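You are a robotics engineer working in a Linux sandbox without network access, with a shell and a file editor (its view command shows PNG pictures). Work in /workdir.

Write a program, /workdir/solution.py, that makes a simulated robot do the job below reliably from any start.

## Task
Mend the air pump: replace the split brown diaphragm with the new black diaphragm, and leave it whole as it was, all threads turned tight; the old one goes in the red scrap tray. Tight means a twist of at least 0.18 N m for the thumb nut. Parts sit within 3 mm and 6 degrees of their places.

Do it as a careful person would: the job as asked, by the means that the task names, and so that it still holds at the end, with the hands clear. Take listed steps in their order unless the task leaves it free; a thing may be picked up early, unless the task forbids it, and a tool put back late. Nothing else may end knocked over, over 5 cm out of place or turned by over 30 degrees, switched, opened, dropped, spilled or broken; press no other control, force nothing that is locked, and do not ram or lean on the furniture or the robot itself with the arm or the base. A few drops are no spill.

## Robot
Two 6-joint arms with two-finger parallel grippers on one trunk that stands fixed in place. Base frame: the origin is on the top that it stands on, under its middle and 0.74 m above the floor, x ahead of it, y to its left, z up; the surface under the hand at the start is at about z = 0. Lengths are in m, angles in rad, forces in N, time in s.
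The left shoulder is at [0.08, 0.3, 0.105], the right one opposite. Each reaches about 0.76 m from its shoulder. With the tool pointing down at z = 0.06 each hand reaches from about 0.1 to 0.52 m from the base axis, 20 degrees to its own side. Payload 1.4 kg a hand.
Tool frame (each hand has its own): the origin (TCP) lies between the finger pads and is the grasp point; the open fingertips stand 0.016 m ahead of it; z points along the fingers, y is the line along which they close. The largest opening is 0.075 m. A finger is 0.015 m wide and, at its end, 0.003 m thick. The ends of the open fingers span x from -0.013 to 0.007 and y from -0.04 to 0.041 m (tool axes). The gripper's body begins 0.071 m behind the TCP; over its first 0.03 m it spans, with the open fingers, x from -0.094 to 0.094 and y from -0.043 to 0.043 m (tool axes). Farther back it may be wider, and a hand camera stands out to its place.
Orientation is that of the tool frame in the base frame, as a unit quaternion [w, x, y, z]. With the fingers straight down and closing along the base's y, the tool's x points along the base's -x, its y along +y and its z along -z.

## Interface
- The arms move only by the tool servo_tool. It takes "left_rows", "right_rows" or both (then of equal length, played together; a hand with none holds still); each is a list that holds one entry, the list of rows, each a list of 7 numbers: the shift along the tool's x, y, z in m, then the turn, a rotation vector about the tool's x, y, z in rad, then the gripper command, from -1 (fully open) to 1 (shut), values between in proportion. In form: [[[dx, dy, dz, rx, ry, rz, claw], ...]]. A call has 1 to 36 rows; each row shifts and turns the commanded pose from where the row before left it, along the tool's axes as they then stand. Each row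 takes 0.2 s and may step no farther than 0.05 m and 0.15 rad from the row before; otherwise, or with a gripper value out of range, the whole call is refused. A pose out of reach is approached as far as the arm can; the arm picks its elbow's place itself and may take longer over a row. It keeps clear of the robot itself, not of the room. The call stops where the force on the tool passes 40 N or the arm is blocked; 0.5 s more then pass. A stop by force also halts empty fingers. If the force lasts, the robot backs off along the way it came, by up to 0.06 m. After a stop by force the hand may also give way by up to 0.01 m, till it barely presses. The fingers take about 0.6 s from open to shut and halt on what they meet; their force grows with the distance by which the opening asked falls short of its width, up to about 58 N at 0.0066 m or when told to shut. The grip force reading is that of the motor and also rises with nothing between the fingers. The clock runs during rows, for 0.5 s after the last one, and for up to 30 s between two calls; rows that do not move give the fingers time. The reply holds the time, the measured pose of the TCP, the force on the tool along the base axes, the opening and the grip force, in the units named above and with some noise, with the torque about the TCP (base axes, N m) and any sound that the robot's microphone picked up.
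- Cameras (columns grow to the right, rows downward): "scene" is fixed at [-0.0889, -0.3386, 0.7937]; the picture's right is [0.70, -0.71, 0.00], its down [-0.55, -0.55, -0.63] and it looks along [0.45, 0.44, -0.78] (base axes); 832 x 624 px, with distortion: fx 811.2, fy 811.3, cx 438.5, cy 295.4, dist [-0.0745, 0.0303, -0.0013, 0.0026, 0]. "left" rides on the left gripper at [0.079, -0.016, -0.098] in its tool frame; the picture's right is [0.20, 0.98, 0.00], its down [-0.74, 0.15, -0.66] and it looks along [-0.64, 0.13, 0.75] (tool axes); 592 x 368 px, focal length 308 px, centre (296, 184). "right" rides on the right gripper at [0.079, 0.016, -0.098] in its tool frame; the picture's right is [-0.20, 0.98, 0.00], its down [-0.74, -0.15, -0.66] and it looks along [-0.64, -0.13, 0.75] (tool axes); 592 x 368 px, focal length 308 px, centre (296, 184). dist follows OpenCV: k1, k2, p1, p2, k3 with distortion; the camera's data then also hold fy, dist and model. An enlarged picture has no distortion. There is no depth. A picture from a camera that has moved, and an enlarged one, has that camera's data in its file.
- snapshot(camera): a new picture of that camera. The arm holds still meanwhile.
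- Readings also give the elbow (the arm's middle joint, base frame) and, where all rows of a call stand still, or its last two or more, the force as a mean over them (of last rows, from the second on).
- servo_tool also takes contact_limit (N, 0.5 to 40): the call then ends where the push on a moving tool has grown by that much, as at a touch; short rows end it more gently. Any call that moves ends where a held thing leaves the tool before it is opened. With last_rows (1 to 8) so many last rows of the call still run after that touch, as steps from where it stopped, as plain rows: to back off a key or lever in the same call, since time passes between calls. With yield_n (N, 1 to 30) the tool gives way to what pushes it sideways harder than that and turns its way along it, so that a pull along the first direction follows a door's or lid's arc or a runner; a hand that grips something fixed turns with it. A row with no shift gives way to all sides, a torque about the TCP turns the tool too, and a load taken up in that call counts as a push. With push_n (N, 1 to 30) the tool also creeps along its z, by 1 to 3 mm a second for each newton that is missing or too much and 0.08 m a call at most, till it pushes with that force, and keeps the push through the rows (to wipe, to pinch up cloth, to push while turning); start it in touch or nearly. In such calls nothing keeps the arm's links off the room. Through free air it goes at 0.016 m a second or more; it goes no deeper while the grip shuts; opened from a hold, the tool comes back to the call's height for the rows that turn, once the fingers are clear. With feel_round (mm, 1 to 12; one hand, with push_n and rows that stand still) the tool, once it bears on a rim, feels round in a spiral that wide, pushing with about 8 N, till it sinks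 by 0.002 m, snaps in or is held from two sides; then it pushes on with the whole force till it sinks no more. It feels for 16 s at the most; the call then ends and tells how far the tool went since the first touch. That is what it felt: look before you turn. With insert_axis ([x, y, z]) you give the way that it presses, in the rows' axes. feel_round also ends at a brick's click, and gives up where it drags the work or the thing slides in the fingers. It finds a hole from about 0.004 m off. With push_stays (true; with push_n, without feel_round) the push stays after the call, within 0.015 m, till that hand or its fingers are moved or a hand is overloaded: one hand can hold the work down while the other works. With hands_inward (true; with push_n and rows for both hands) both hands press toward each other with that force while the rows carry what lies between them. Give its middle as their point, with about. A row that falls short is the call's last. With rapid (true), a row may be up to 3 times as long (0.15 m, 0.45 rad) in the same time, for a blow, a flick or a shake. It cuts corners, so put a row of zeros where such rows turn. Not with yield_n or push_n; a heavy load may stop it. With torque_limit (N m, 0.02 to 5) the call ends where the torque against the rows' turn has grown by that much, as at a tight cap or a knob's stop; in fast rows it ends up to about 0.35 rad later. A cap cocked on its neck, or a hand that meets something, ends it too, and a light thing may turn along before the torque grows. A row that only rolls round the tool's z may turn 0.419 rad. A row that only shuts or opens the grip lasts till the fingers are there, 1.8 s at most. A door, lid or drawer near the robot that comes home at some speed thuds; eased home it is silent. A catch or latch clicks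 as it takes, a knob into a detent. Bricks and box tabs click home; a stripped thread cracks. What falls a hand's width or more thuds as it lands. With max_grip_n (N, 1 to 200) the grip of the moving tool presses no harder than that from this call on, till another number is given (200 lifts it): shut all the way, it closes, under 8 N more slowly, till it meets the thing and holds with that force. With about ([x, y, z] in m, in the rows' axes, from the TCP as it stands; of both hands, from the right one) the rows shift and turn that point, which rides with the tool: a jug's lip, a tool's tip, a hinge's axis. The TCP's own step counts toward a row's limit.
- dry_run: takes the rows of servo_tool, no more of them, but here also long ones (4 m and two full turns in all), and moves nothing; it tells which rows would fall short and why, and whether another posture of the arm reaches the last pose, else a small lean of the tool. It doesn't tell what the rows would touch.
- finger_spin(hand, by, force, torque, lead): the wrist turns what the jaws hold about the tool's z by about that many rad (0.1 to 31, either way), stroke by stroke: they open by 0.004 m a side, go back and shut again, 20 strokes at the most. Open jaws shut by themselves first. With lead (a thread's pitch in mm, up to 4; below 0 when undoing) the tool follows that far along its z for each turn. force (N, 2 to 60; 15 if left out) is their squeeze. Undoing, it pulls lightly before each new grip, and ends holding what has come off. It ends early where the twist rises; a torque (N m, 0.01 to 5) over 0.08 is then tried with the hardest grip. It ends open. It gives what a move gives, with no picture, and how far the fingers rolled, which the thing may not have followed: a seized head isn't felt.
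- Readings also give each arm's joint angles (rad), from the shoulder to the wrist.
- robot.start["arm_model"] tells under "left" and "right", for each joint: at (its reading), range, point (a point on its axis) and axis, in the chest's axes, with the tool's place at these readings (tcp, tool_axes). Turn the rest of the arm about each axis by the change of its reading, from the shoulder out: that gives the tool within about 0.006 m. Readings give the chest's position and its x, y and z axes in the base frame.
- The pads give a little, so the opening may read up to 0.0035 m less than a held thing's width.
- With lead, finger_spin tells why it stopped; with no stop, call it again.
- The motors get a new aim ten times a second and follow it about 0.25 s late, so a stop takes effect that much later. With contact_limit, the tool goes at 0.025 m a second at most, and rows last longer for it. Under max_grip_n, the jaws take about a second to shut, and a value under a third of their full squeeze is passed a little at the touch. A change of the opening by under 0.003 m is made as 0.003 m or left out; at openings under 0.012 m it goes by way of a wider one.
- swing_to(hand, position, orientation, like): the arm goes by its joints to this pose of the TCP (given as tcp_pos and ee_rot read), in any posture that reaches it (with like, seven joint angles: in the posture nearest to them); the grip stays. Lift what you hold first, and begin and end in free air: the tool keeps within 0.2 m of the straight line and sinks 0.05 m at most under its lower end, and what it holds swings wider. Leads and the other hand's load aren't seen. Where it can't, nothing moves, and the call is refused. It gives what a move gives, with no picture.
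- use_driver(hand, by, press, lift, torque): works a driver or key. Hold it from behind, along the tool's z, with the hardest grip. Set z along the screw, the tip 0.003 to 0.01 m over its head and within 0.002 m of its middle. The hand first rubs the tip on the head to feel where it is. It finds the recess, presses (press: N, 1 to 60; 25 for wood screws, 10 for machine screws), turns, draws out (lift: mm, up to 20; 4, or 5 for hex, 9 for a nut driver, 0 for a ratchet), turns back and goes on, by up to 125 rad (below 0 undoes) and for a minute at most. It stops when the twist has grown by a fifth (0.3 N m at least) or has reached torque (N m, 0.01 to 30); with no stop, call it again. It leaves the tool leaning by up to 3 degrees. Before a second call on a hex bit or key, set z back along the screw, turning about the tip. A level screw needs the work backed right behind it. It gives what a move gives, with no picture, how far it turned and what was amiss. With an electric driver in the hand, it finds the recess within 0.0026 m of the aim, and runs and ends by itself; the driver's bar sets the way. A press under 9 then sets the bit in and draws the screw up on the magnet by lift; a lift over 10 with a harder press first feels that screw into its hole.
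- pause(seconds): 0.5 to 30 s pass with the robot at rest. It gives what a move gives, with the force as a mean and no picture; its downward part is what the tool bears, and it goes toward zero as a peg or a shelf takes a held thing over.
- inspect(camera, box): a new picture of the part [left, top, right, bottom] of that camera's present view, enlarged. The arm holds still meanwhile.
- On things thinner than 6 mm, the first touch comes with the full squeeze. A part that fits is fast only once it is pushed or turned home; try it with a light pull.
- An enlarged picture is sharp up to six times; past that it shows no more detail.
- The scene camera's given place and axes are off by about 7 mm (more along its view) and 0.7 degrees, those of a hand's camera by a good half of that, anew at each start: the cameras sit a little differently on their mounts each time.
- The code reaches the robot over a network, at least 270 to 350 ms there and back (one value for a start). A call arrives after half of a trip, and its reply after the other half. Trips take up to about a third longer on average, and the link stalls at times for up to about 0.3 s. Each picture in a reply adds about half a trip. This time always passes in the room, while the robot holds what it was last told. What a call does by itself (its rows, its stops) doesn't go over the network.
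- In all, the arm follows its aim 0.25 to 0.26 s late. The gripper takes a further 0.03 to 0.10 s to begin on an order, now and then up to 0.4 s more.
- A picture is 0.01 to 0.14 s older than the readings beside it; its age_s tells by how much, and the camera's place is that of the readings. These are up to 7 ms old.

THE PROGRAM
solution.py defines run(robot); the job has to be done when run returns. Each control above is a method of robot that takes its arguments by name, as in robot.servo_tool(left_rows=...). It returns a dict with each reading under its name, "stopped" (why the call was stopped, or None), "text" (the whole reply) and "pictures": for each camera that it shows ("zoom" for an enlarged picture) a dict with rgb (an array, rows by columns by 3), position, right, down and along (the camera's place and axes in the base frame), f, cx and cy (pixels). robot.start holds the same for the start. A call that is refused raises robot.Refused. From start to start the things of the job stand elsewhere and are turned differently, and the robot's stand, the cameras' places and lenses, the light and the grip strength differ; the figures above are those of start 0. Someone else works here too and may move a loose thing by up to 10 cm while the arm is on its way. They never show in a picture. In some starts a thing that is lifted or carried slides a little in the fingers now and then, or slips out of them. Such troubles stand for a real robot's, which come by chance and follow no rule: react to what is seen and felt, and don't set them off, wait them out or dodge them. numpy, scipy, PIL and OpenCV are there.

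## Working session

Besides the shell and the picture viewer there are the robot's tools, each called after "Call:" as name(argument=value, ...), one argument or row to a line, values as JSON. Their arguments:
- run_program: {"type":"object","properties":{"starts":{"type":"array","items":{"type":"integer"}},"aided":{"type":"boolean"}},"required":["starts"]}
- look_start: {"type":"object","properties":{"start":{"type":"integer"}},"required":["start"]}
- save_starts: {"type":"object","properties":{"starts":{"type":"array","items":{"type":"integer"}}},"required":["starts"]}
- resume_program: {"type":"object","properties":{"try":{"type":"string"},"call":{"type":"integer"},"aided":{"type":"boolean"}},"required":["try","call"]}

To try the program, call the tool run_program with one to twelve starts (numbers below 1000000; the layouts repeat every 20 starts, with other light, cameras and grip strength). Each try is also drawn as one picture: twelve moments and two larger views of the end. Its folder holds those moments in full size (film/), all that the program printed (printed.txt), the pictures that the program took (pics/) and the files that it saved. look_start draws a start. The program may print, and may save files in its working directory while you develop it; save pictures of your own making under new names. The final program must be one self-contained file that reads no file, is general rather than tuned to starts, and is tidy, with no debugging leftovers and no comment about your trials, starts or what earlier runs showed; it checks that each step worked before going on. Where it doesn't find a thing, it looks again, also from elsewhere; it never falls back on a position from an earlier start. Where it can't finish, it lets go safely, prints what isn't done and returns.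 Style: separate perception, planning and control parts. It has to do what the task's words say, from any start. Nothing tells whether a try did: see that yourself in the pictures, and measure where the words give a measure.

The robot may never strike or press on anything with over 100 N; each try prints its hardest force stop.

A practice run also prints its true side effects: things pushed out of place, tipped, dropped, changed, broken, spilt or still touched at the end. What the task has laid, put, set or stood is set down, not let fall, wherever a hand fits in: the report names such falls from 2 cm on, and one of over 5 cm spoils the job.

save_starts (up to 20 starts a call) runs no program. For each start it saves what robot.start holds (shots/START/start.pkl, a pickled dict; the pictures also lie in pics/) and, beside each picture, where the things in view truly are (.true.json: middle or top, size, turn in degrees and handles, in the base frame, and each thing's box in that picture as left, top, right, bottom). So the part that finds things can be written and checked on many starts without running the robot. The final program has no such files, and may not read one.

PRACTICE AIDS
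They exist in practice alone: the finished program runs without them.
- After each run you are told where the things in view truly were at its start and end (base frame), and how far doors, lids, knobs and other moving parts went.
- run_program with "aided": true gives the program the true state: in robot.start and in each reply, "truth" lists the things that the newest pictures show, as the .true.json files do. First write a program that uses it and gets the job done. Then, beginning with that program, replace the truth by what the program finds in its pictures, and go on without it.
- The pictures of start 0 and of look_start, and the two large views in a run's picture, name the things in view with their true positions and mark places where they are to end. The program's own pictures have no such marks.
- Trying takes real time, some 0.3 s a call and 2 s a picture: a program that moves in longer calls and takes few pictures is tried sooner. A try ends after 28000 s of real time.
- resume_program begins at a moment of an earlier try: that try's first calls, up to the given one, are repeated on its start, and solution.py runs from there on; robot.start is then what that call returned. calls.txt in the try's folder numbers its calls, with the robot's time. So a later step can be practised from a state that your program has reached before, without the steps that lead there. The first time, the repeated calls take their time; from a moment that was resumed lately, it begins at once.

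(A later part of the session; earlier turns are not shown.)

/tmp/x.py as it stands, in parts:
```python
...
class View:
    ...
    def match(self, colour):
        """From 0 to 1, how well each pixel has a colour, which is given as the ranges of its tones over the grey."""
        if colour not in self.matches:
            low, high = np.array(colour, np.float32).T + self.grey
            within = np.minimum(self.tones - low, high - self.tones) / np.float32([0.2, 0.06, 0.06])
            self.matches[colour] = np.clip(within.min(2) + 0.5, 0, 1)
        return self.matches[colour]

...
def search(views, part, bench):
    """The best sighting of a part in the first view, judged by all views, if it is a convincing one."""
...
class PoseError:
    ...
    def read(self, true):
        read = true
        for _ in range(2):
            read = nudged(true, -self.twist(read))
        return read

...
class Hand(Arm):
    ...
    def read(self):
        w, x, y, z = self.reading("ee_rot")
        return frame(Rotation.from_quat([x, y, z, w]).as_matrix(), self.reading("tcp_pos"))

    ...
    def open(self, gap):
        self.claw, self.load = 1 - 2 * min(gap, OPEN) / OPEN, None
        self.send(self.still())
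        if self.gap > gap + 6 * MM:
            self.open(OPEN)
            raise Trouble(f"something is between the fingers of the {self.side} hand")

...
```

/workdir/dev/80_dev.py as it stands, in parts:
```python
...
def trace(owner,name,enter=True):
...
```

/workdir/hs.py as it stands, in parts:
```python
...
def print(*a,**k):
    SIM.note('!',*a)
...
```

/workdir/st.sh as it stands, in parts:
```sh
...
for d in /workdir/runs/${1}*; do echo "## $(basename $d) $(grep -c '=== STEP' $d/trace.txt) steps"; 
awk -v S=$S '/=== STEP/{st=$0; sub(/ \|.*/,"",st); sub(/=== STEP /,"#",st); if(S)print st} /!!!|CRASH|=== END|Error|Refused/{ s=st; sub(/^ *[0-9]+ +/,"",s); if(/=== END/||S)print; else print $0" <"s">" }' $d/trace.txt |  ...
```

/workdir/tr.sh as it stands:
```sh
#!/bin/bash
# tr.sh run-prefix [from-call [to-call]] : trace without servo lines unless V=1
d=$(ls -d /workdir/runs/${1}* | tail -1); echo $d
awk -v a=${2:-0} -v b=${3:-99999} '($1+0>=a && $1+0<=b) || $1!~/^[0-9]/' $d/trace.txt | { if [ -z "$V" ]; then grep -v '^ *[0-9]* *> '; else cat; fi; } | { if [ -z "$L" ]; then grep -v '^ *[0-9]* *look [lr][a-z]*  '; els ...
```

```bash
cd /workdir; V=1 L=1 ./tr.sh 072_start133 546 556 | grep -v leads | cut -c1-150; V=1 L=1 ./tr.sh 072_start137 459 467 | grep -v leads| cut -c1-150;  V=1 L=1 ./tr.sh 072_start140 478 484 | grep -v leads| cut -c1-150
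```

```text
/workdir/runs/072_start133
 546 > l 1r [223.8 40.8 60.3] F [-0.6 -0.5 1.6] Mz 0.0 gap 71.7 
 547 > l 3r [224.3 42. 86.1] F [-2. 2.6 -1.4] Mz 0.0 gap 71.7 
 548 look left [232.6 57.4 80.9] [-110. -0. -0.2] innov [-0.6 -1.2 -0.2 0.1 -0.1 -0.2]
 549 confirm pump L0.98 S0.82 n277 v0.75 (232.4,57.1,9.0) y-109.9 t0.0 d [0.6 -0.6 0.1]
 549 seated cover L0.98 S0.91 n278 [0.1 -0.1 0.5 -0.1 0.6 0.1]
 549 === STEP 15 screw on and tighten the thumb nut 1 | real 1368s cpu 147s sim 1063s
 549 start_nut thumb nut 1
 549 fetch thumb nut 1
 550 > dry every row is in reach
 550 plan thumb nut 1 -> transfer left c0.0 reach c0.0 (227.6,223.7,9.0) y-31.1 t0.0 tool[-31.1 0. 0.] 
 550 pick thumb nut 1 transfer left c0.0 reach c0.0 (227.6,223.7,9.0) y-31.1 t0.0 tool[-31.1 0. 0.]
 550 approach left thumb nut 1 (227.6,223.7,28.5) y148.9 t180.0
 551 > l 1r [223.7 41.7 87.4] F [0.4 -0.9 0.2] Mz -0.02 gap 55.4 
 552 > l 1r [224. 41.9 87.9] F [-1. 0.4 -0.8] Mz 0.01 gap 74.9 
 552 !!! Trouble: something is between the fingers of the left hand.
 552 === STEP 16 find the thumb nut 1 | real 1373s cpu 147s sim 1069s
 552 make_safe 
 553 > l 3r [224.7 41.5 113.5] F [-0.6 1.2 -0.7] Mz 0.0 gap 74.9 
 554 > l 30r [222.8 207.4 123.8] F [0.5 -1. 0.3] Mz -0.03 gap 74.9 
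 555 look left [217.4 212.2 122.3] [-0.4 -0.1 -0.1] innov [-0.3 -1.1 -0.1 0.1 -0. -0.1]
 555 examine thumb nut 1 [227. 223. 22.]
 556 > l 5r [196. 146.5 125.3] F [-2.3 1.4 -1.6] Mz -0.02 gap 74.9 
/workdir/runs/072_start137
 459 > r 3r [313.9 -193. 80.8] F [-0.5 -0.9 -0.5] Mz 0.01 gap 71.8 
 460 look right [297.5 -191.6 81.] [112.3 0.3 -0.1] innov [0.8 0.8 0.1 -0. -0.1 -0.]
 461 confirm pump L0.96 S0.82 n289 v0.75 (297.1,-190.7,9.0) y-67.9 t0.0 d [1.2 -0.2 0.1]
 461 seated cover L0.96 S0.95 n313 [-0.4 -0.1 0.5 -0.1 -0.7 -0.2]
 461 === STEP 13 screw on and tighten the thumb nut 1 | real 1130s cpu 96s sim 850s
 461 start_nut thumb nut 1
 461 fetch thumb nut 1
 462 > dry every row is in reach
 462 plan thumb nut 1 -> transfer right c0.0 reach c0.0 (361.6,-340.1,9.0) y-89.8 t0.0 tool[-89.8 0. -0.] 
 462 pick thumb nut 1 transfer right c0.0 reach c0.0 (361.6,-340.1,9.0) y-89.8 t0.0 tool[-89.8 0. -0.]
 462 approach right thumb nut 1 (361.6,-340.1,28.5) y90.2 t180.0
 463 > r 1r [314.1 -193.4 82.2] F [0.8 0.8 0.] Mz 0.01 gap 55.4 
 464 > r 1r [314.3 -193.7 82.2] F [0.1 0.2 -0.6] Mz 0.0 gap 75.0 
 464 !!! Trouble: something is between the fingers of the right hand.
 464 === STEP 14 find the thumb nut 1 | real 1135s cpu 96s sim 856s
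 464 make_safe 
 465 > r 3r [313.9 -193.4 108.4] F [0.4 0.8 -0.5] Mz 0.03 gap 75.0 
 466 > r 11r [365. -362.8 124.] F [-2. 0.6 0.] Mz -0.01 gap 75.0 
 467 look right [346.1 -365.3 124.4] [60.2 -0.3 -0.5] innov [0.8 0.7 -0. 0.1 -0.1 0.2]
 467 examine thumb nut 1 [361. -341. 22.]
/workdir/runs/072_start140
 478 look left [304.2 74.5 79.7] [-107.2 -0.5 0.] innov [-0.4 -0.6 0.1 -0.2 0.1 -0.1]
 479 confirm pump L0.95 S0.84 n315 v0.76 (304.0,74.0,9.0) y-107.3 t0.0 d [0.5 0.9 0.]
 479 seated cover L0.95 S0.96 n319 [0.1 -0. 0.2 -0. 0.3 0.1]
 479 === STEP 13 screw on and tighten the thumb nut 1 | real 1166s cpu 98s sim 914s
 479 start_nut thumb nut 1
 479 fetch thumb nut 1
 480 > dry every row is in reach
 480 plan thumb nut 1 -> transfer left c0.2 reach c0.0 (326.8,248.1,9.0) y-89.6 t0.0 tool[-89.6 0. 0.] 
 480 pick thumb nut 1 transfer left c0.2 reach c0.0 (326.8,248.1,9.0) y-89.6 t0.0 tool[-89.6 0. 0.]
 480 approach left thumb nut 1 (326.8,248.1,28.5) y90.4 t180.0
 481 > l 1r [304.9 70.3 84.7] F [-0.8 -0.6 0.7] Mz 0.05 gap 55.4 
 482 > l 1r [304.8 70.1 84.7] F [0.1 -0.2 0.9] Mz 0.03 gap 75.0 
 482 !!! Trouble: something is between the fingers of the left hand.
 482 === STEP 14 find the thumb nut 1 | real 1171s cpu 98s sim 920s
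 482 make_safe 
 483 > l 3r [305.4 71.1 110.2] F [-0.2 0.1 -0.1] Mz 0.01 gap 75.0 
 484 > l 18r [317.2 263.6 123.1] F [1.2 -0.3 0.5] Mz 0.0 gap 75.0 
```

```bash
cd /workdir; L=1 V=1 ./tr.sh 072_start136 490 524 | grep -v leads | cut -c1-165
```

```text
/workdir/runs/072_start136
 490 > l 10r [298.9 48.1 121.6] F [2.2 -2.1 0.5] Mz -0.03 gap 55.4 
 491 > l 1r [298.9 50.6 120.8] F [1.9 -1.6 -0.2] Mz 0.02 gap 55.4 
 492 look left [291.3 55.2 119.4] [40.6 1.6 0.3] innov [-1.2 -0.4 -0.2 0.1 -0.1 -0.1] load [1.7 -0.2 52.2]
 493 held cover gap55.4 [-2.5 1.4 36.2] L0.80 S0.30 n113 [0.1 0.4 0.4 0.3] | slip L0.94 S0.67 n245 [-6.3 -1.3 14.6 1.2]
 494 > l 3r [295.3 48.2 107.8] F [3.4 -2.3 -0.3] Mz -0.05 gap 55.4 
 495 look left [288.7 54.4 106.5] [41.1 0.2 0.7] innov [0.9 1.4 0.3 0. 0. 0.2] load [-2.2 -0.3 24.7]
 496 held cover gap55.4 [-8.1 -0. 50.8] L0.96 S0.89 n365 [0.6 0.1 3. 1.1] | slip L0.98 S0.92 n367 [4.4 -0. 1.5 0.4]
 496 = -> (0.0,0.0,22.0) y180.0 t0.0 [2.2s]
 497 > l 8r [295.5 48.9 101.9] F [0.7 -1.9 0.] Mz -0.02 gap 55.4 
 498 look left [288.7 55. 100.4] [41.2 -1.2 0.2] innov [0.3 0.7 0.2 0. -0.1 0.1] load [-2.3 -0.8 15.5]
 499 > l 5r [294.9 47.9 102.3] F [-0.2 -0.1 -0.4] Mz 0.03 gap 55.4 
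 500 look left [288.1 54. 100.7] [40.9 -0.9 0.1] innov [-0. 0. -0. 0.1 -0.1 0.1] load [-1. -0.2 15.8]
 501 > l 10r [294.8 47.1 96.5] F [2.4 -1.2 1.5] Mz 0.0 gap 55.4 
 502 look left [288.3 53.7 95.2] [40.9 -1. -0.1] innov [0.1 0.5 0.1 -0.1 0. 0.] load [-1. 0.2 10.3]
 503 > l 10r [294.9 46.8 96.6] F [1.9 -1.1 2.3] Mz -0.05 gap 55.4 
 504 look left [288.6 53.5 95.3] [41. -1.1 0.] innov [0.2 0.2 0.1 0.1 -0. -0.1] load [-1.1 0.4 10.4]
 504 held cover gap55.4 [-8.1 -0. 50.8] L0.97 S0.90 n186 [0.4 0.2 2.5 2.1] | slip L0.98 S0.91 n182 [3.8 0.1 1.3 1.4]
 505 > l 10r [294.4 46.8 97.5] F [2.5 0. 2.2] Mz 0.01 gap 55.4 
 506 look left [288. 53.5 96.] [40.7 -1.9 0.5] innov [-0.2 0.1 -0. 0. -0.1 -0.] load [-0.8 -0.4 11.6]
 506 held cover gap55.4 [-8.1 -0. 50.8] L0.98 S0.69 n142 [0.2 0.2 1.5 1.7] | slip L0.97 S0.93 n187 [3.7 0.1 1.2 1.5]
 507 > l 10r [296.4 48.3 96.3] F [-1.2 -1.2 0.9] Mz 0.03 gap 55.4 
 508 look left [288.5 53.5 95.] [40.5 -1.4 0.3] innov [-1.5 -1.7 0.1 0.1 -0.1 -0.3] load [2.2 0.4 11.8]
 508 held cover gap55.4 [-3. 0.3 52.3] L0.98 S0.93 n183 [0.1 -0.1 0.1 0.3] | slip L0.98 S0.92 n181 [0.7 -0.1 -0.3 0.2]
 509 > l 10r [296.8 49.3 95.6] F [-2.3 1.9 0.4] Mz 0.03 gap 55.4 
 510 look left [289. 54.5 94.5] [41. -1.3 0.5] innov [-0.4 -0.4 0.3 0. -0.1 -0.] load [1.5 -0.4 11.3]
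 510 held cover gap55.4 [-3. 0.3 52.3] L0.99 S0.90 n178 [0.1 -0.1 -0.1 0.6] | slip L0.99 S0.93 n180 [0.8 -0.1 -0.5 0.5]
 511 > l 10r [297.3 49.3 96.] F [0.8 -0.6 2.2] Mz 0.01 gap 55.4 
 512 look left [290.4 55.2 94.5] [41.2 -1.6 0.1] innov [0.5 0.5 -0.1 -0. 0. 0.2] load [0.1 0.4 11.3]
 512 held cover gap55.4 [-3. 0.3 52.3] L0.98 S0.93 n183 [0.1 -0.1 -0. 0.8] | slip L0.99 S0.93 n181 [0.7 -0.1 -0.4 0.8]
 513 > l 10r [297.3 49.4 96.] F [1.3 -0.5 2.2] Mz -0.03 gap 55.4 
 514 look left [290.5 55.5 94.5] [41.3 -2. 0.1] innov [0.3 0.2 -0.3 0.1 -0.1 0.1] load [-0.4 0.2 11.3]
 514 held cover gap55.4 [-3. 0.3 52.3] L0.98 S0.92 n183 [0.1 -0. -0.1 1.2] | slip L0.98 S0.93 n179 [0.6 -0.1 -0.5 1.2]
 515 > l 10r [296.5 49.1 95.6] F [3.3 -1.6 3.3] Mz 0.02 gap 55.4 
 516 look left [289.6 55.3 94.4] [40.9 -2.4 0.2] innov [-0.1 0.1 -0. 0.1 -0. -0.] load [0.4 -0.3 11.3]
 516 held cover gap55.4 [-3. 0.3 52.3] L0.98 S0.92 n182 [0.1 -0. -0.2 1.6] | slip L0.98 S0.93 n184 [0.3 -0.1 -0.5 1.7]
 517 > l 2r [296.2 49.6 104.5] F [-3.9 4.2 -3.3] Mz -0.03 gap 55.4 
 518 > l 1r [297.9 49.1 111.5] F [-0.8 0.9 -2.1] Mz -0.02 gap 55.4 
 518 !!! Trouble: the cover does not go onto its pins.
 518 === STEP 15 fit the cover | real 1243s cpu 118s sim 922s
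 518 make_safe 
 519 > l 4r [296.4 50.5 152.3] F [-2.6 3.7 -2.9] Mz -0.06 gap 25.6 stopped in row 4 (left hand): the held thing left the tool; the commanded pose is now the measured
 519 !!! Trouble: the cover has slipped out of the left hand.
 519 === STEP 16 find the cover | real 1246s cpu 118s sim 925s
 519 make_safe 
 520 > l 1r [296.9 50.8 152.6] F [-1.2 -0.2 -0.2] Mz -0.02 gap 41.6 
 521 > l 18r [282.7 73.2 122.] F [0.3 -0.2 0.4] Mz 0.0 gap 41.6 
 522 look left [270.8 80.3 120.9] [-44.4 -0.5 0.] innov [0.1 0.1 0. 0. -0.2 0.2]
 523 > l 17r [320.1 71.2 121.3] F [1.7 -0.8 0.7] Mz 0.02 gap 41.6 
 524 look left [307.6 82.6 120.] [-119.8 0.4 -0.5] innov [-0.2 0.1 0.2 0.2 0. 0.1]
 524 examine cover [316. 79. 76.]
```

```bash
cd /workdir; L=1 ./tr.sh 072_start142 396 470 | grep -v leads | cut -c1-150 | awk 'NR<=75'; grep -n "Kind(" -A3 src/30_parts.py | head -70
```

```text
/workdir/runs/072_start142
 396 fetch old diaphragm
 396 reach_for left -> reach c0.5 (237.2,-112.7,16.0) y45.4 t0.0 tool[45.5 10.2 0.2] 
 396 set_down left reach c0.5 (237.2,-112.7,16.0) y45.4 t0.0 tool[45.5 10.2 0.2] 0.03
 398 look left [238. -109.1 62.7] [45.5 9.9 -0.] innov [1.2 0.4 -1. 0.1 -0.3 0.1] load [222.7 -62.2 14.4]
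 398 held old diaphragm gap27.0 [-0.6 -0. 17.4] L0.97 S0.73 n71 [-0. -0.1 0.1 0.1] | slip L0.97 S0.69 n67 [-0. -0.2 0.5 -0.7]
 398 confirm scrap tray L0.90 S0.87 n83 v0.78 (238.0,-112.6,9.0) y0.1 t0.0 d [0.8 0.1 -0.3]
 404 look left [238.6 -110.6 63.5] [45.1 9.9 -0.2] innov [-0.1 -0.2 -0.2 -0. -0.1 -0.1]
 404 confirm old diaphragm L0.97 S0.77 n85 v0.92 (236.8,-112.7,16.0) y45.4 t0.0 d [-0.4 -0. 0.]
 404 === STEP 11 fit the new diaphragm | real 1028s cpu 96s sim 776s
 404 fetch new diaphragm
 405 plan new diaphragm -> transfer left c0.0 reach c0.0 (248.5,303.2,9.0) y90.0 t0.0 tool[90. -0. -0.] 
 405 pick new diaphragm transfer left c0.0 reach c0.0 (248.5,303.2,9.0) y90.0 t0.0 tool[90. -0. -0.]
 405 approach left new diaphragm (248.5,303.2,27.0) y-90.0 t180.0
 407 look left [248.6 301.1 75.7] [89.9 0.5 0.] innov [0.2 -0.5 0.3 -0.1 0.1 -0.1]
 407 confirm new diaphragm L0.00 S0.12 n13 v1.00 BAD (247.5,303.7,9.0) y0.0 t0.0 d [-0.9 0.5 -0.]
 407 !!! Trouble: the new diaphragm is not to be seen where it was.
 407 === STEP 12 find the new diaphragm | real 1035s cpu 97s sim 782s
 407 make_safe 
 410 look left [224.1 310.2 120.8] [-14.4 0.3 -0.] innov [0.3 -0.2 0.4 0.1 -0.2 0.1]
 410 examine new diaphragm [183. 362. 23.]
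 412 look left [191.7 492.7 121.4] [-60.4 -0.3 0.3] innov [0.3 0.3 -0.4 -0.1 -0.1 -0.1]
 415 look left [217.2 205.4 121.7] [30. 0. -0.] innov [0.8 -0.3 -0.1 0.1 -0.1 0.1]
 416 search new diaphragm -> L0.93 S0.56 n246 v1.00 (174.1,360.1,9.0) y0.0 t0.0 [4.8s]
 416 === STEP 13 fit the new diaphragm | real 1080s cpu 109s sim 810s
 416 fetch new diaphragm
 417 plan new diaphragm -> transfer left c0.8 reach c0.8 (174.1,360.1,9.0) y60.0 t0.0 tool[60. -0. 0.] 
 417 pick new diaphragm transfer left c0.8 reach c0.8 (174.1,360.1,9.0) y60.0 t0.0 tool[60. -0. 0.]
 417 approach left new diaphragm (174.1,360.1,27.0) y-120.0 t180.0
 419 look left [175.3 358.7 77.8] [60.2 0.1 -0.2] innov [-0.1 0.4 -0.3 -0.2 -0.1 -0.2]
 419 confirm new diaphragm L0.96 S0.67 n69 v1.00 (174.3,360.2,9.0) y0.0 t0.0 d [0.2 0.1 0.]
 421 look left [173.4 361.2 48.5] [59.6 -0. 0.1] innov [0.1 -0.2 -0.5 -0.1 -0. -0.]
 421 confirm new diaphragm L0.93 S0.68 n78 v1.00 (174.3,360.3,9.0) y0.0 t0.0 d [0. 0.1 0.]
 424 look left [175.2 359.4 26.3] [60. 0.1 -0.3] innov [0.2 -0.7 -0.3 -0.1 -0. -0.1]
 424 confirm new diaphragm L0.91 S0.66 n82 v1.00 (174.4,360.2,9.0) y0.0 t0.0 d [0.1 -0. 0.]
 426 look left [174.9 359.8 26.6] [60. 0. -0.4] innov [0.5 -0.1 -0. -0.1 -0. -0.]
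 428 look left [173.6 359.2 54.5] [60.1 0.4 -0.1] innov [0.1 0.4 -0. 0. -0.1 0.2] load [-228.7 -207.5 6.1]
 428 held new diaphragm gap15.6 [-0.2 0. 17.4] L0.95 S0.46 n38 [-0.2 -0.1 -0.7 -0.3] | slip L0.95 S0.48 n40 [-0.1 -0.1 -0.8 -0.7]
 428 reach_for left -> reach c0.0 (337.2,97.3,31.0) y-145.2 t0.0 tool[-145.2 0.2 -0.3] 
 428 engage left new diaphragm reach c0.0 (337.2,97.3,31.0) y-145.2 t0.0 tool[-145.2 0.2 -0.3]
 428 line_up left new diaphragm reach c0.0 (337.2,97.3,31.0) y-145.2 t0.0 tool[-145.2 0.2 -0.3]
 433 look left [338.8 97.7 82.9] [-145.3 0.2 -0.3] innov [0.7 0.4 -0.3 -0.2 0. 0.2] load [-0.5 1.2 35.2]
 434 held new diaphragm gap15.6 [-0.2 0. 17.4] L0.93 S0.46 n145 [-0.5 0. -0.1 -1.2] | slip L0.92 S0.48 n148 [-0.2 -0. -2.1 3.4]
 434 confirm pump L0.85 S0.71 n832 v0.59 (335.4,85.7,9.0) y-100.4 t0.0 d [0.3 0.2 -0.2]
 436 look left [338.9 96.9 68.8] [-145.2 1. -0.2] innov [0.9 -0.3 -0. -0.1 0. -0.] load [0.9 1. 20.5]
 437 held new diaphragm gap26.0 [-0.2 0. 17.4] L0.93 S0.59 n210 [-0.7 0.1 0.6 -1.2] | slip L0.86 S0.25 n94 BAD [0. -0.1 1.5 -2.4]
 437 confirm pump L0.81 S0.66 n669 v0.54 (335.7,85.8,9.0) y-100.3 t0.0 d [0.3 0.2 0.1]
 437 = -> (-12.0,-0.0,22.0) y-45.0 t0.0 [1.6s]
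 439 look left [339.8 96.1 61.5] [-145.3 1. -0.2] innov [0.6 -0.8 -0.1 0. -0. -0.1] load [1.9 1.5 12.4]
 441 look left [339.1 98. 58.4] [-145.3 1.3 -0.5] innov [0.7 -0.5 -0.1 -0. -0.1 0.] load [0. 0.5 9.4]
 443 look left [338.6 98.3 56.9] [-145.3 1.3 -0.4] innov [0.8 -0.2 0.2 -0. -0.1 0.] load [-0.2 0. 7.8]
 443 held new diaphragm gap26.8 [-0.2 0. 17.4] L0.81 S0.39 n35 [-0. -0. -0.4 -0.4] | slip L0.81 S0.42 n37 [0. -0.1 -0.4 -0.6]
 445 look left [340.1 96.6 58.1] [-145.4 0.6 0.1] innov [1. -0.5 0.1 -0.1 -0.1 0.1] load [0.7 2.3 10.1]
 445 held new diaphragm gap26.8 [-0.2 0. 17.4] L0.85 S0.51 n46 [-0.2 0.1 -0.7 -0.6] | slip L0.86 S0.48 n42 [-0. 0. -0.6 -0.9]
 447 look left [338.5 98.1 55.5] [-145.1 0.5 -0.2] innov [0.7 -0.3 -0. -0.1 0. 0.] load [-0.2 0.4 7.7]
 449 look left [339.2 97.4 57.1] [-145.1 0.5 -0.2] innov [0.3 -0.6 0.3 -0.1 -0. -0.1] load [0.4 1.2 9.3]
 449 held new diaphragm gap26.8 [-0.2 0. 17.4] L0.83 S0.40 n36 [-0.1 -0. -0.4 -0.5] | slip L0.82 S0.40 n35 [0. -0.1 -0.3 -0.6]
 451 look left [338.5 97.4 55.6] [-145.6 0.2 -0.6] innov [0.2 -0.4 -0.4 0. -0. -0.1] load [0.2 0.3 7.6]
 451 held new diaphragm gap26.8 [-0.2 0. 17.4] L0.82 S0.46 n41 [-0. -0.1 -0.4 -0.3] | slip L0.82 S0.46 n41 [0. -0.1 -0.3 -0.4]
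 453 look left [339.1 97. 57.4] [-145.2 0.4 0.1] innov [0.5 0.3 0.1 -0. -0. 0.] load [0.5 1.2 9.3]
 453 held new diaphragm gap26.8 [-0.2 0. 17.4] L0.85 S0.47 n42 [-0.2 0.1 -0.8 -0.5] | slip L0.84 S0.37 n32 [0. -0.1 -2.6 0.4]
 455 look left [338.3 97.9 55.2] [-145.2 0.1 -0.5] innov [1.2 0.3 -0.5 -0. -0.1 0.2] load [-0. 0. 7.5]
 455 held new diaphragm gap26.8 [-0.2 0. 17.4] L0.84 S0.41 n37 [-0. -0. -0.4 -0.4] | slip L0.84 S0.42 n38 [-0. -0. -0.4 -0.7]
 457 look left [339.1 97.9 56.6] [-145.3 0.4 -0.3] innov [0.2 0.6 -0.4 -0. 0.1 0.1] load [-0.4 1. 8.5]
 457 held new diaphragm gap26.8 [-0.2 0. 17.4] L0.80 S0.38 n34 [-0. -0.1 -0.3 -0.4] | slip L0.80 S0.39 n34 [-0. -0.1 -0.4 -0.7]
 459 !!! Trouble: the new diaphragm does not go onto its pins.
 459 === STEP 14 fit the new diaphragm | real 1188s cpu 116s sim 891s
 459 make_safe 
 460 fetch new diaphragm
 460 reach_for left -> reach c0.0 (337.8,97.6,31.0) y64.7 t0.0 tool[64.7 0.3 -0.3] 
 460 engage left new diaphragm reach c0.0 (337.8,97.6,31.0) y64.7 t0.0 tool[64.7 0.3 -0.3]
 460 line_up left new diaphragm reach c0.0 (337.8,97.6,31.0) y64.7 t0.0 tool[64.7 0.3 -0.3]
 464 look left [337.4 97.3 82.6] [64.7 0.3 -0.3] innov [-0.5 -0.5 -0. -0. 0. -0.1] load [0.3 -0.1 34.5]
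 465 held new diaphragm gap26.8 [-0.2 0. 17.4] L0.77 S0.52 n172 [-0.4 0. -0.5 -1.1] | slip L0.76 S0.51 n166 [0. -0.1 -2.6 1.6]
 465 confirm pump L0.94 S0.79 n473 v0.26 (335.1,86.0,9.0) y-100.4 t0.0 d [-0.6 0.2 -0.]
51:NUT = Kind({BRASS: KNOB}, 0, (0, 46 * DEG, 90 * DEG, np.pi), (0, 0, 10.5 * MM), 25 * MM, 30, 9 * MM, 22 * MM,
52-           spares=((0, 4), (0, 7)), tipping=28 * DEG, fallen=90 * DEG)
53:COVER = Kind({BROWN: HOOD}, np.pi, (0, 90 * DEG), (0, 0, 18 * MM), 56 * MM, 20, 12 * MM, 54 * MM, (0, 18, -18),
54-             ((0, 31), (30, 24), (-30, 24)))
55:LEVER = Kind({BLACK: MAGNET, None: BAR}, 2 * np.pi, (0,), (15 * MM, 0, 4 * MM), 18 * MM, 20, 11 * MM, 35 * MM,
56-             (0, 14, -14, 30, -30), ((-2, 4), (36, 4), (-22, 4)))
57:NEW = Kind({BLACK: CUP}, 0, (0, 28 * DEG, 90 * DEG, 131 * DEG), (0, 0, 6 * MM), 28 * MM, 15, 9 * MM, 35 * MM,
58-           spares=((0, 2), (0, -1)), tipping=64 * DEG, fallen=131 * DEG)
59-OLD = replace(NEW, patches={TAN: CUP})
60:TRAY = Kind({RED: DISH}, np.pi / 2)
61:CHASSIS = Kind({BLUE: BLOCK}, 2 * np.pi)
62-
63-
64-class Part:
```

```bash
cd /workdir; cat > t167.py <<'E'
import glob,re,numpy as np,sys
part=sys.argv[1]; runs=[int(a) for a in sys.argv[2:]]
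for d in sorted(glob.glob('runs/0*_start*')):
    if int(d.split('/')[1][:3]) not in runs: continue
    t=open(d+'/trace.txt').read().splitlines()
    for i,l in enumerate(t):
        if re.search(r' engage \w+ '+part,l):
            zs=[]; on=False; end=''
            for k in t[i+1:i+200]:
                if re.match(r'\s*\d+\s+= ->',k):
                    if on: break
                    on=True
                if '!!!' in k: end='!!!'; break
                m=re.search(r'load \[(.*?)\]',k)
                if m and on: v=np.array(m[1].split(),float); zs.append(f'{v[2]:.1f}'+('*' if np.hypot(*v[:2])>1.5 else ''))
            snap=[]
            for k in t[i+1:i+260]:
                if 'push_home' in k: snap=['|']
                elif snap:
                    m=re.search(r'> \w +\d+r.*?\[(.*?)\] F \[(.*?)\]',k)
                    if m: snap.append(m[1].split()[2]+'/'+m[2].split()[2]+('S' if 'snap' in k else ''))
                    if 'let_go' in k or 'snap' in k: break
            print(d[5:].replace('_start',':'),' '.join(zs),end,' '.join(snap) if 'dia' in part else '')
E
python3 t167.py "new diaphragm" 60 72 61
```

```text
060:80   | 50.3/6.3 49.9/9.2 49.5/10.5 49./13.5 47.9/15.6S
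060:81  !!! | 49.3/6.7 48.9/8.8 48.5/11.3 48.1/15.1 46.8/18.3S
060:82   | 47.9/5.8 47.5/7.6 47.2/12.1 47./13.8 45.8/17.2S
060:83   | 48.9/6.9 48.3/9.2 47.9/11.6 47.2/14.S
060:84  !!! | 50.6/8.7 50.3/10.5 50.1/13.3 49.9/15.1 48.8/17.2S
060:85  !!! | 50.5/9. 50.3/9.6 50./13.1 49.1/15.4 48.9/18.8 48.8/19.3 48.6/24.S
060:86  !!! 
060:86  !!! | 50.7/6. 49.6/10.4 49.2/11.8 48.4/14.6S
060:86   | 50.7/6. 49.6/10.4 49.2/11.8 48.4/14.6S
060:87  !!! | 51.2/6.1 50.5/10.9 50./12.9 49.5/14.9 48.2/16.6S
060:88  !!! | 45.3/9. 45.2/10.9 45./13.5 44./15.4S
060:88   | 45.3/9. 45.2/10.9 45./13.5 44./15.4S
060:89   | 47.3/6.3 46.5/9.4 46.1/11.4 44.7/15.7S
060:90   | 48.2/6.4 48./9.7 47.7/12.8 46.5/14.S
060:91   | 48./7.1 47.6/10.5 47.2/11.4 46.8/14.6 45.6/16.2S
061:100  !!! | 49.5/7.7 49.2/10.1 48.7/12.1 47.5/15.S
061:107  !!! | 51./6.9 50.2/10.1 49.6/12.7 48.1/13.7S
061:73  !!! | 51.8/5.6 51.4/8.9 50.8/11.2 50.4/14.7 49.3/17.1S
061:92  !!! | 47.4/6.1 47./8.3 46.6/12.4 46.3/14.7 45.1/16.5S
061:94  !!! | 50.4/6. 50./9.8 49.6/12.7 48.2/15.1S
061:94  !!! | 50.4/6. 50./9.8 49.6/12.7 48.2/15.1S
061:95  !!! | 49.7/8.2 49.3/10. 48.5/14.4 47.5/14.8S
061:95  !!! | 49.7/8.2 49.3/10. 48.5/14.4 47.5/14.8S
061:95  !!! | 49.7/8.2 49.3/10. 48.5/14.4 47.5/14.8S
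061:95   | 49.7/8.2 49.3/10. 48.5/14.4 47.5/14.8S
061:96  !!! | 50.2/6.4 49.8/9.6 49.2/14.2 48.2/14.5S
061:97   | 48.2/6. 47.7/8.3 47.5/11.6 47.1/14. 46.3/17.4S
061:98  !!! | 47.4/6.7 45.8/8.5S
061:99  !!! | 59.9/7.1 59.6/7.9 59.1/10. 58.2/13.1 57.5/15.2 55.6/17.1S
061:99   | 59.9/7.1 59.6/7.9 59.1/10. 58.2/13.1 57.5/15.2 55.6/17.1S
072:133  !!! | 53.7/6.1 53.3/8.4 52.8/10.9 52.4/13.8 51.3/16.6S
072:134   | 48.9/5.8 48.5/9. 48.1/12.1 46.8/14.5S
072:135   | 51.2/6.2 52./4.1
072:136  !!! | 49.2/6.1 48.8/8.5 48.9/12.5 47.8/14.4 47.5/17.5 47.3/20.2 46.2/22.9 44.9/24.4 49.1/0.5
072:137  !!! | 48.8/5.6 48.3/8. 47.7/12.4 47./12.6S
072:138   | 48.2/7.9 49.1/2.8
072:140  !!! | 49.9/6.5 49.5/8.1 49./12.1 48.6/13.4 47.5/15.3S
072:141   | 50.5/6.7 50.1/9.9 49.8/12.3 48.5/13.4S
072:142  !!! | 47.4/7.7 47./10.5 46.5/13.7 45.6/15.6S
072:142   | 47.4/7.7 47./10.5 46.5/13.7 45.6/15.6S
072:143  !!! | 50.1/7. 49.8/11. 49.5/13.9 48./13.5S
```

```bash
cd /workdir; for s in 135 138 136; do n=$(grep -n 'push_home' runs/072_start$s/trace.txt | head -1 | cut -d: -f1); sed -n "$((n-7)),$((n+18))p" runs/072_start$s/trace.txt | sed 's/  */ /g' | cut -c1-170 | awk '/STEP/{exit} {print}'; echo; done
```

```text
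 439 = -> (-12.0,0.0,22.0) y-0.0 t0.0 [1.9s]
 440 > l 11r [284.3 29.5 63.8] F [0. 0.9 1.2] Mz 0.0 gap 27.1 
 441 look left [278.8 44.7 61.1] [-108.1 0.6 -0.2] innov [0.5 1.1 0.1 0.1 0.1 0.1] load [-1. 0.3 12.4]
 442 > l 10r [283.9 28.3 58.4] F [-0.2 -1.5 2.1] Mz -0.01 gap 27.1 
 443 look left [278.2 43.6 55.7] [-108.5 0.7 -0.3] innov [-0.4 -0.2 0.1 0.1 0. -0. ] load [0.2 0.2 7. ]
 443 = -> (277.9,42.8,31.0) y-108.7 t0.0 [2.4s]
 444 > l 1r max_grip_n=50 [284. 28.4 58.3] F [0.7 0. 1.4] Mz 0.02 gap 26.8 
 444 push_home left new diaphragm
 445 > l 5r [282.8 28. 51.2] F [0.1 0.3 6.2] Mz 0.0 gap 26.8 
 446 > l 4r [283.2 27.7 52. ] F [ 0.9 -0.4 4.1] Mz 0.0 gap 26.8 
 446 let_go left new diaphragm
 447 > l 1r [282.5 28.6 51. ] F [-0.6 1.4 1.2] Mz 0.0 gap 44.0 
 448 > l 3r [282.6 30.7 73.7] F [-2.7 3.8 -1.9] Mz 0.03 gap 44.0 
 449 > l 1r [283.2 27.6 81.8] F [ 3.6 -5.6 0.7] Mz 0.05 gap 44.0 
 450 look left [276.5 41.7 78.6] [-108.7 0.9 -0.8] innov [-1.2 -1.1 -0.4 0.1 -0.1 -0. ]
 451 confirm pump L0.92 S0.54 n556 v0.50 (273.7,31.0,9.0) y-108.7 t0.0 d [-0.4 -0.4 -0.1]
 451 seated new diaphragm L0.94 S0.52 n276 [ 0.3 0. 0.1 0.4 -1.3 0. ]

 402 = -> (-12.0,0.0,22.0) y-45.0 t0.0 [1.6s]
 403 > l 11r [370.3 130.7 62.3] F [-0.8 1.4 0.2] Mz -0.02 gap 26.9 
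 404 look left [363.7 136.9 62.1] [-138.4 0.8 -0.1] innov [-0.6 0.2 0.1 0. 0. 0. ] load [ 0.7 -0.2 13.4]
 405 > l 10r [371. 132.6 55.8] F [ 2.7 -2.7 2. ] Mz 0.02 gap 26.9 
 406 look left [363.6 137.6 55.6] [-138.2 0.9 0.1] innov [-1.4 -1.1 -0. 0. -0. -0.3] load [ 0.1 -0.3 6.9]
 406 = -> (363.7,137.1,31.0) y-138.2 t0.0 [2.2s]
 407 > l 1r max_grip_n=50 [370.6 131.9 55.7] F [1.1 0.2 0.9] Mz -0.01 gap 26.6 
 407 push_home left new diaphragm
 408 > l 5r [369.1 131.2 48.2] F [ 0.2 -0.1 7.9] Mz -0.02 gap 26.6 
 409 > l 4r [369.7 131.6 49.1] F [ 1.1 -0.5 2.8] Mz 0.03 gap 26.6 
 409 let_go left new diaphragm
 410 > l 1r [369.5 131.3 49.1] F [0.2 0.4 1.4] Mz 0.01 gap 43.5 
 411 > l 3r [368.5 132.7 71.8] F [ 2.1 -0.6 -0.6] Mz 0.0 gap 43.5 
 412 > l 1r [369.8 130.6 79.5] F [-1.8 1. -1.9] Mz 0.0 gap 43.5 
 413 look left [363.3 136.6 79.2] [-138.1 0.5 0. ] innov [ 0.5 1.4 -0. -0.1 -0.1 0.3]
 414 confirm pump L0.92 S0.56 n645 v0.55 (363.0,125.1,9.0) y-93.3 t0.0 d [-0.1 -0. -0.1]
 414 seated new diaphragm L0.99 S0.53 n277 [-0.2 -0.4 0.8 1.5 2.6 0. ]

 423 look left [302.1 66.9 55.8] [41.4 0.5 -0.1] innov [ 0.1 -0.2 0.1 -0.1 0.1 0. ] load [-0.1 -0.2 7.2]
 423 held new diaphragm gap26.6 [ 0.5 -0. 17.2] L0.72 S0.48 n43 [-0. 0.4 -0.4 0.5] | slip L0.72 S0.48 n43 [-0. 0.3 -0.5 0.9]
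 424 > l 10r [308.5 61. 55.6] F [0.3 0.3 0.6] Mz 0.01 gap 26.6 
 425 look left [302.7 67. 54.7] [41.5 -0.4 -0. ] innov [ 0.7 0.8 -0.1 -0. -0.1 0.1] load [-0.4 0.1 7. ]
 425 held new diaphragm gap26.6 [ 0.5 -0. 17.2] L0.70 S0.43 n39 [-0.1 0.1 -0.3 0.4] | slip L0.70 S0.46 n41 [-0. 0. -0.7 0.9]
 425 = -> (301.7,66.7,31.0) y41.3 t0.0 [2.8s]
 426 > l 1r max_grip_n=50 [308.3 61.3 53.2] F [-1.6 -0.4 -0.8] Mz -0.02 gap 26.2 
 426 push_home left new diaphragm
 427 > l 5r [308.7 62.4 49.2] F [-0.7 0.6 6.1] Mz 0.01 gap 26.2 
 428 > l 3r [309. 62.9 48.8] F [-0.8 0.2 8.5] Mz 0.0 gap 26.2 
 429 > l 3r [308.6 62.5 48.9] F [ 0.6 0.4 12.5] Mz -0.03 gap 26.2 
 430 > l 3r [308.6 63. 47.8] F [-1.2 0.6 14.4] Mz 0.02 gap 26.2 
 431 > l 3r [308.7 63.2 47.5] F [-0.7 -0.3 17.5] Mz -0.03 gap 26.2 
 432 > l 3r [308.6 63.2 47.3] F [-0.3 -0.2 20.2] Mz 0.02 gap 26.2 
 433 > l 3r [307.6 63.2 46.2] F [-0.2 0.3 22.9] Mz 0.03 gap 26.2 
 434 > l 3r [307.1 64.3 44.9] F [-1.5 0. 24.4] Mz 0.04 gap 26.2 
 435 > l 10r [308.1 61.7 49.1] F [0.3 0.3 0.5] Mz -0.06 gap 26.2 
 435 let_go left new diaphragm
 436 > l 1r [305.6 65.1 49.3] F [-0.5 0.3 4. ] Mz 0.02 gap 44.2 ['heard: snap']
 437 > l 3r [307.2 64. 71. ] F [-0.7 2. -1.6] Mz -0.03 gap 44.2 
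 438 > l 1r [306.3 65.7 80.4] F [-1.1 1.5 -2.2] Mz -0.02 gap 44.2 
 439 look left [300.9 71. 79.3] [41.1 -0.9 0.9] innov [ 0.1 -0.3 -0.1 -0.1 -0. -0. ]
 440 confirm pump L0.96 S0.58 n560 v0.32 (293.0,59.1,9.0) y-138.8 t0.0 d [ 0.4 0.3 -0.1]
 440 seated new diaphragm L0.98 S0.55 n289 [-0.1 -0.1 0.1 -0.2 0.4 0. ]
```

```bash
cd /workdir; for d in runs/0{55,56,60,61,72}_start*; do echo -n "$(basename $d | sed 's/_start/:/'):$(grep -c 'heard:.*snap' $d/trace.txt) "; done; echo; grep -h 'heard' runs/072_start135/trace.txt runs/072_start138/trace.txt | sed 's/  */ /g' | cut -c1-140
```

```text
055:40:1 055:42:1 055:45:1 055:47:1 055:49:1 055:50:1 055:52:1 055:53:1 055:54:1 055:55:1 055:56:1 055:59:0 056:60:0 056:62:1 056:63:1 056:65:1 056:66:1 056:67:2 056:69:1 056:71:1 056:73:0 056:76:1 056:78:1 056:79:1 060:80:1 060:81:1 060:82:1 060:83:1 060:84:1 060:85:1 060:86:1 060:87:1 060:88:2 060:89:1 060:90:1 060:91:1 061:100:1 061:102:0 061:107:1 061:111:0 061:73:1 061:92:1 061:94:1 061:95:1 061:96:1 061:97:1 061:98:1 061:99:1 072:132:0 072:133:1 072:134:1 072:135:0 072:136:1 072:137:1 072:138:0 072:139:0 072:140:1 072:141:1 072:142:1 072:143:1 
 396 > l 3r [289.2 24. 70.1] F [ 0.6 -0.3 -2.3] Mz 0.0 gap 27.1 ['heard: pop']
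 366 > l 5r [367.8 132.4 51.3] F [-0.8 1.4 -3.1] Mz 0.12 gap 26.2 ['heard: pop']
```

```bash
cd /workdir; cat > t167.py <<'E'
import glob,re,numpy as np,sys
part=sys.argv[1]; runs=[int(a) for a in sys.argv[2:]]
for d in sorted(glob.glob('runs/0*_start*')):
    if int(d.split('/')[1][:3]) not in runs: continue
    t=open(d+'/trace.txt').read().splitlines()
    for i,l in enumerate(t):
        if re.search(r' engage \w+ '+part,l):
            zs=[]; on=False; end=''
            for k in t[i+1:i+200]:
                if re.match(r'\s*\d+\s+= +->',k):
                    if on: break
                    on=True
                if '!!!' in k: end='!!!'; break
                m=re.search(r'load \[(.*?)\]',k)
                if m and on: v=np.array(m[1].split(),float); zs.append(f'{v[2]:.1f}'+('*' if np.hypot(*v[:2])>1.5 else ''))
            print(d[5:].replace('_start',':'),' '.join(zs),end,end=' | ')
print()
E
python3 t167.py "new diaphragm" 55 56 60 61 72; python3 t167.py "cover" 60 72;  python3 t167.py "lever" 60 72; grep -n "def is_seated" -A12 src/32_find.py src/30_parts.py
```

```text
055:40 13.0* 9.8* 8.5* 8.3 8.1 8.1 8.3 8.2 7.9 5.9 !!! | 055:40 12.5 6.6  | 055:42 12.1* 9.8* 7.7 7.3 7.6 8.9* 6.9  | 055:45 14.6 11.9* 9.1* 9.3* 6.5  | 055:47 10.6 8.0 8.8* 7.6 7.6 5.5  | 055:49 12.1* 12.9 6.0  | 055:50 14.1 11.1 6.0*  | 055:52 13.6* 11.7 4.4  | 055:53 11.8 7.4 4.8  | 055:54  !!! | 055:54 12.5 7.5 8.9* 7.9 7.8 5.1  | 055:55 16.2 10.6 4.9  | 055:56 11.9* 10.4 6.6  | 056:62 12.3 4.4  | 056:63 13.8 8.0 5.4  | 056:65 10.7 6.2  | 056:66 12.1* 7.4 7.9* 5.9  | 056:67 15.2* 8.6 7.9 4.8  | 056:69 13.1* 8.0 5.1  | 056:71 13.5 4.3  | 056:76 13.4 7.7 7.4  | 056:78 13.5 7.7 7.5 5.1  | 056:79 14.1 10.5 4.4  | 060:80 12.2* 7.3 7.2 7.6 6.9 4.8  | 060:81 14.9* 10.5 5.1  | 060:82 12.4* 7.4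 7.2 6.7  | 060:83 12.8 4.9  | 060:84 12.3* 4.0  | 060:85 13.4 4.7  | 060:86  !!! | 060:86  !!! | 060:86 12.0 5.6  | 060:87 13.8 7.3 7.5 7.8 7.7 7.9 4.9  | 060:88  !!! | 060:88 15.3 12.9 7.9 4.7  | 060:89 15.6* 9.9* 12.1 6.8  | 060:90 11.9 6.7  | 060:91 12.9 7.1 7.9* 5.8  | 061:100 13.8 3.8  | 061:107 15.6* 12.1* 3.7  | 061:73 15.1 11.9* 4.5  | 061:92 12.3 5.0  | 061:94  !!! | 061:94 8.2 4.6  | 061:95  !!! | 061:95  !!! | 061:95 13.3* 11.8* 11.5 8.1 8.0 7.4 7.4 8.9* 8.1 7.4 !!! | 061:95 16.1* 11.7 7.1 1.8  | 061:96 14.3 13.0 5.3  | 061:97 13.6 4.1  | 061:98 16.0* 12.0 10.4* 3.6  | 061:99  !!! | 061:99 12.9 5.5  | 072:133 12.5* 10.6* 5.1  | 072:134 12.8 4.9  | 072:135 12.4 7.0  | 072:136 13.0 7.8 7.2 7.0  | 072:137 13.7* 11.1 4.5  | 072:138 13.4 6.9  | 072:140 12.3 6.3  | 072:141 12.3 5.2  | 072:142 12.4* 9.4 7.8 10.1* 7.7 9.3 7.6 9.3 7.5 8.5 !!! | 072:142 13.7 3.9  | 072:143 13.3 3.0  | 
060:80 15.4 9.5  | 060:81 17.1* 10.6 13.0 9.4  | 060:82 18.3 13.5 13.5* 13.4* 6.8*  | 060:83 14.3 8.4  | 060:84 15.4 11.3 10.6 9.8  | 060:85 15.0 7.0  | 060:86 15.9 9.3  | 060:87 17.2* 16.7 12.4 12.4 12.6* 12.6 12.5* 12.5 12.5* 12.5 !!! | 060:87 16.1 9.4  | 060:88 16.8 8.7  | 060:89 14.0 7.2  | 060:90 15.9 7.8  | 060:91 16.8 7.9  | 072:133 16.1 6.8  | 072:134 14.8 7.4  | 072:135 13.4 10.3 6.7  | 072:136 15.5* 15.8 10.3 10.4 11.6 11.8* 11.3* 11.3 11.3 11.3 !!! | 072:136  !!! | 072:136 15.0 8.1  | 072:137 15.8* 14.0 8.1  | 072:138 16.5 5.7  | 072:140 15.9 6.4  | 072:141 15.0 7.5  | 072:142 14.2 12.4 6.4  | 072:143 16.6 6.9  | 
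060:80 17.6* 13.0 7.1  | 060:81 12.4* 15.7* 7.6  | 060:82 17.4 12.4 8.1  | 060:83 12.3 7.4  | 060:84 16.1* 15.0 6.0  | 060:85 16.2* 13.6 7.0  | 060:86 14.4 6.9  | 060:87 11.0 11.5* 7.4  | 060:88 17.5* 12.6* 12.9 10.3 8.1  | 060:89 14.7* 9.4 8.9  | 060:90 13.7* 13.7 6.3  | 060:91 13.4* 14.4 7.6  | 072:133 14.4 7.7  | 072:134 14.3 6.5  | 072:135 12.5* 6.9  | 072:136 14.9 9.0 9.0  | 072:137 13.6* 12.8 7.4  | 072:138 11.0* 13.7 8.0  | 072:140 13.5* 15.2* 11.4* 10.7 10.8 5.9  | 072:141 14.2 5.7  | 072:142 12.9 6.4  | 072:143 15.3 6.4  | 
src/32_find.py:312:def is_seated(part):
src/32_find.py-313-    return part.sits is not None and is_on_pins(part, part.sits) and abs(lift_of(part)) < 3 * MM
src/32_find.py-314-
src/32_find.py-315-
src/32_find.py-316-def lift_of(part):
src/32_find.py-317-    """How far above its seat a part sits."""
src/32_find.py-318-    return part.sits[2, 3] - part.seat[2, 3]
src/32_find.py-319-
src/32_find.py-320-
src/32_find.py-321-def touches_something(bench, part):
src/32_find.py-322-    outline = apply(part.pose, edge_points(part.shapes))
src/32_find.py-323-    around = np.vstack([outline + 3 * MM * spoke for spoke in Cylinder.spokes(np.arange(4) * np.pi / 2)])
src/32_find.py-324-    return bench.levels(around, part).max() > BOARD_TOP + 2 * MM
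```

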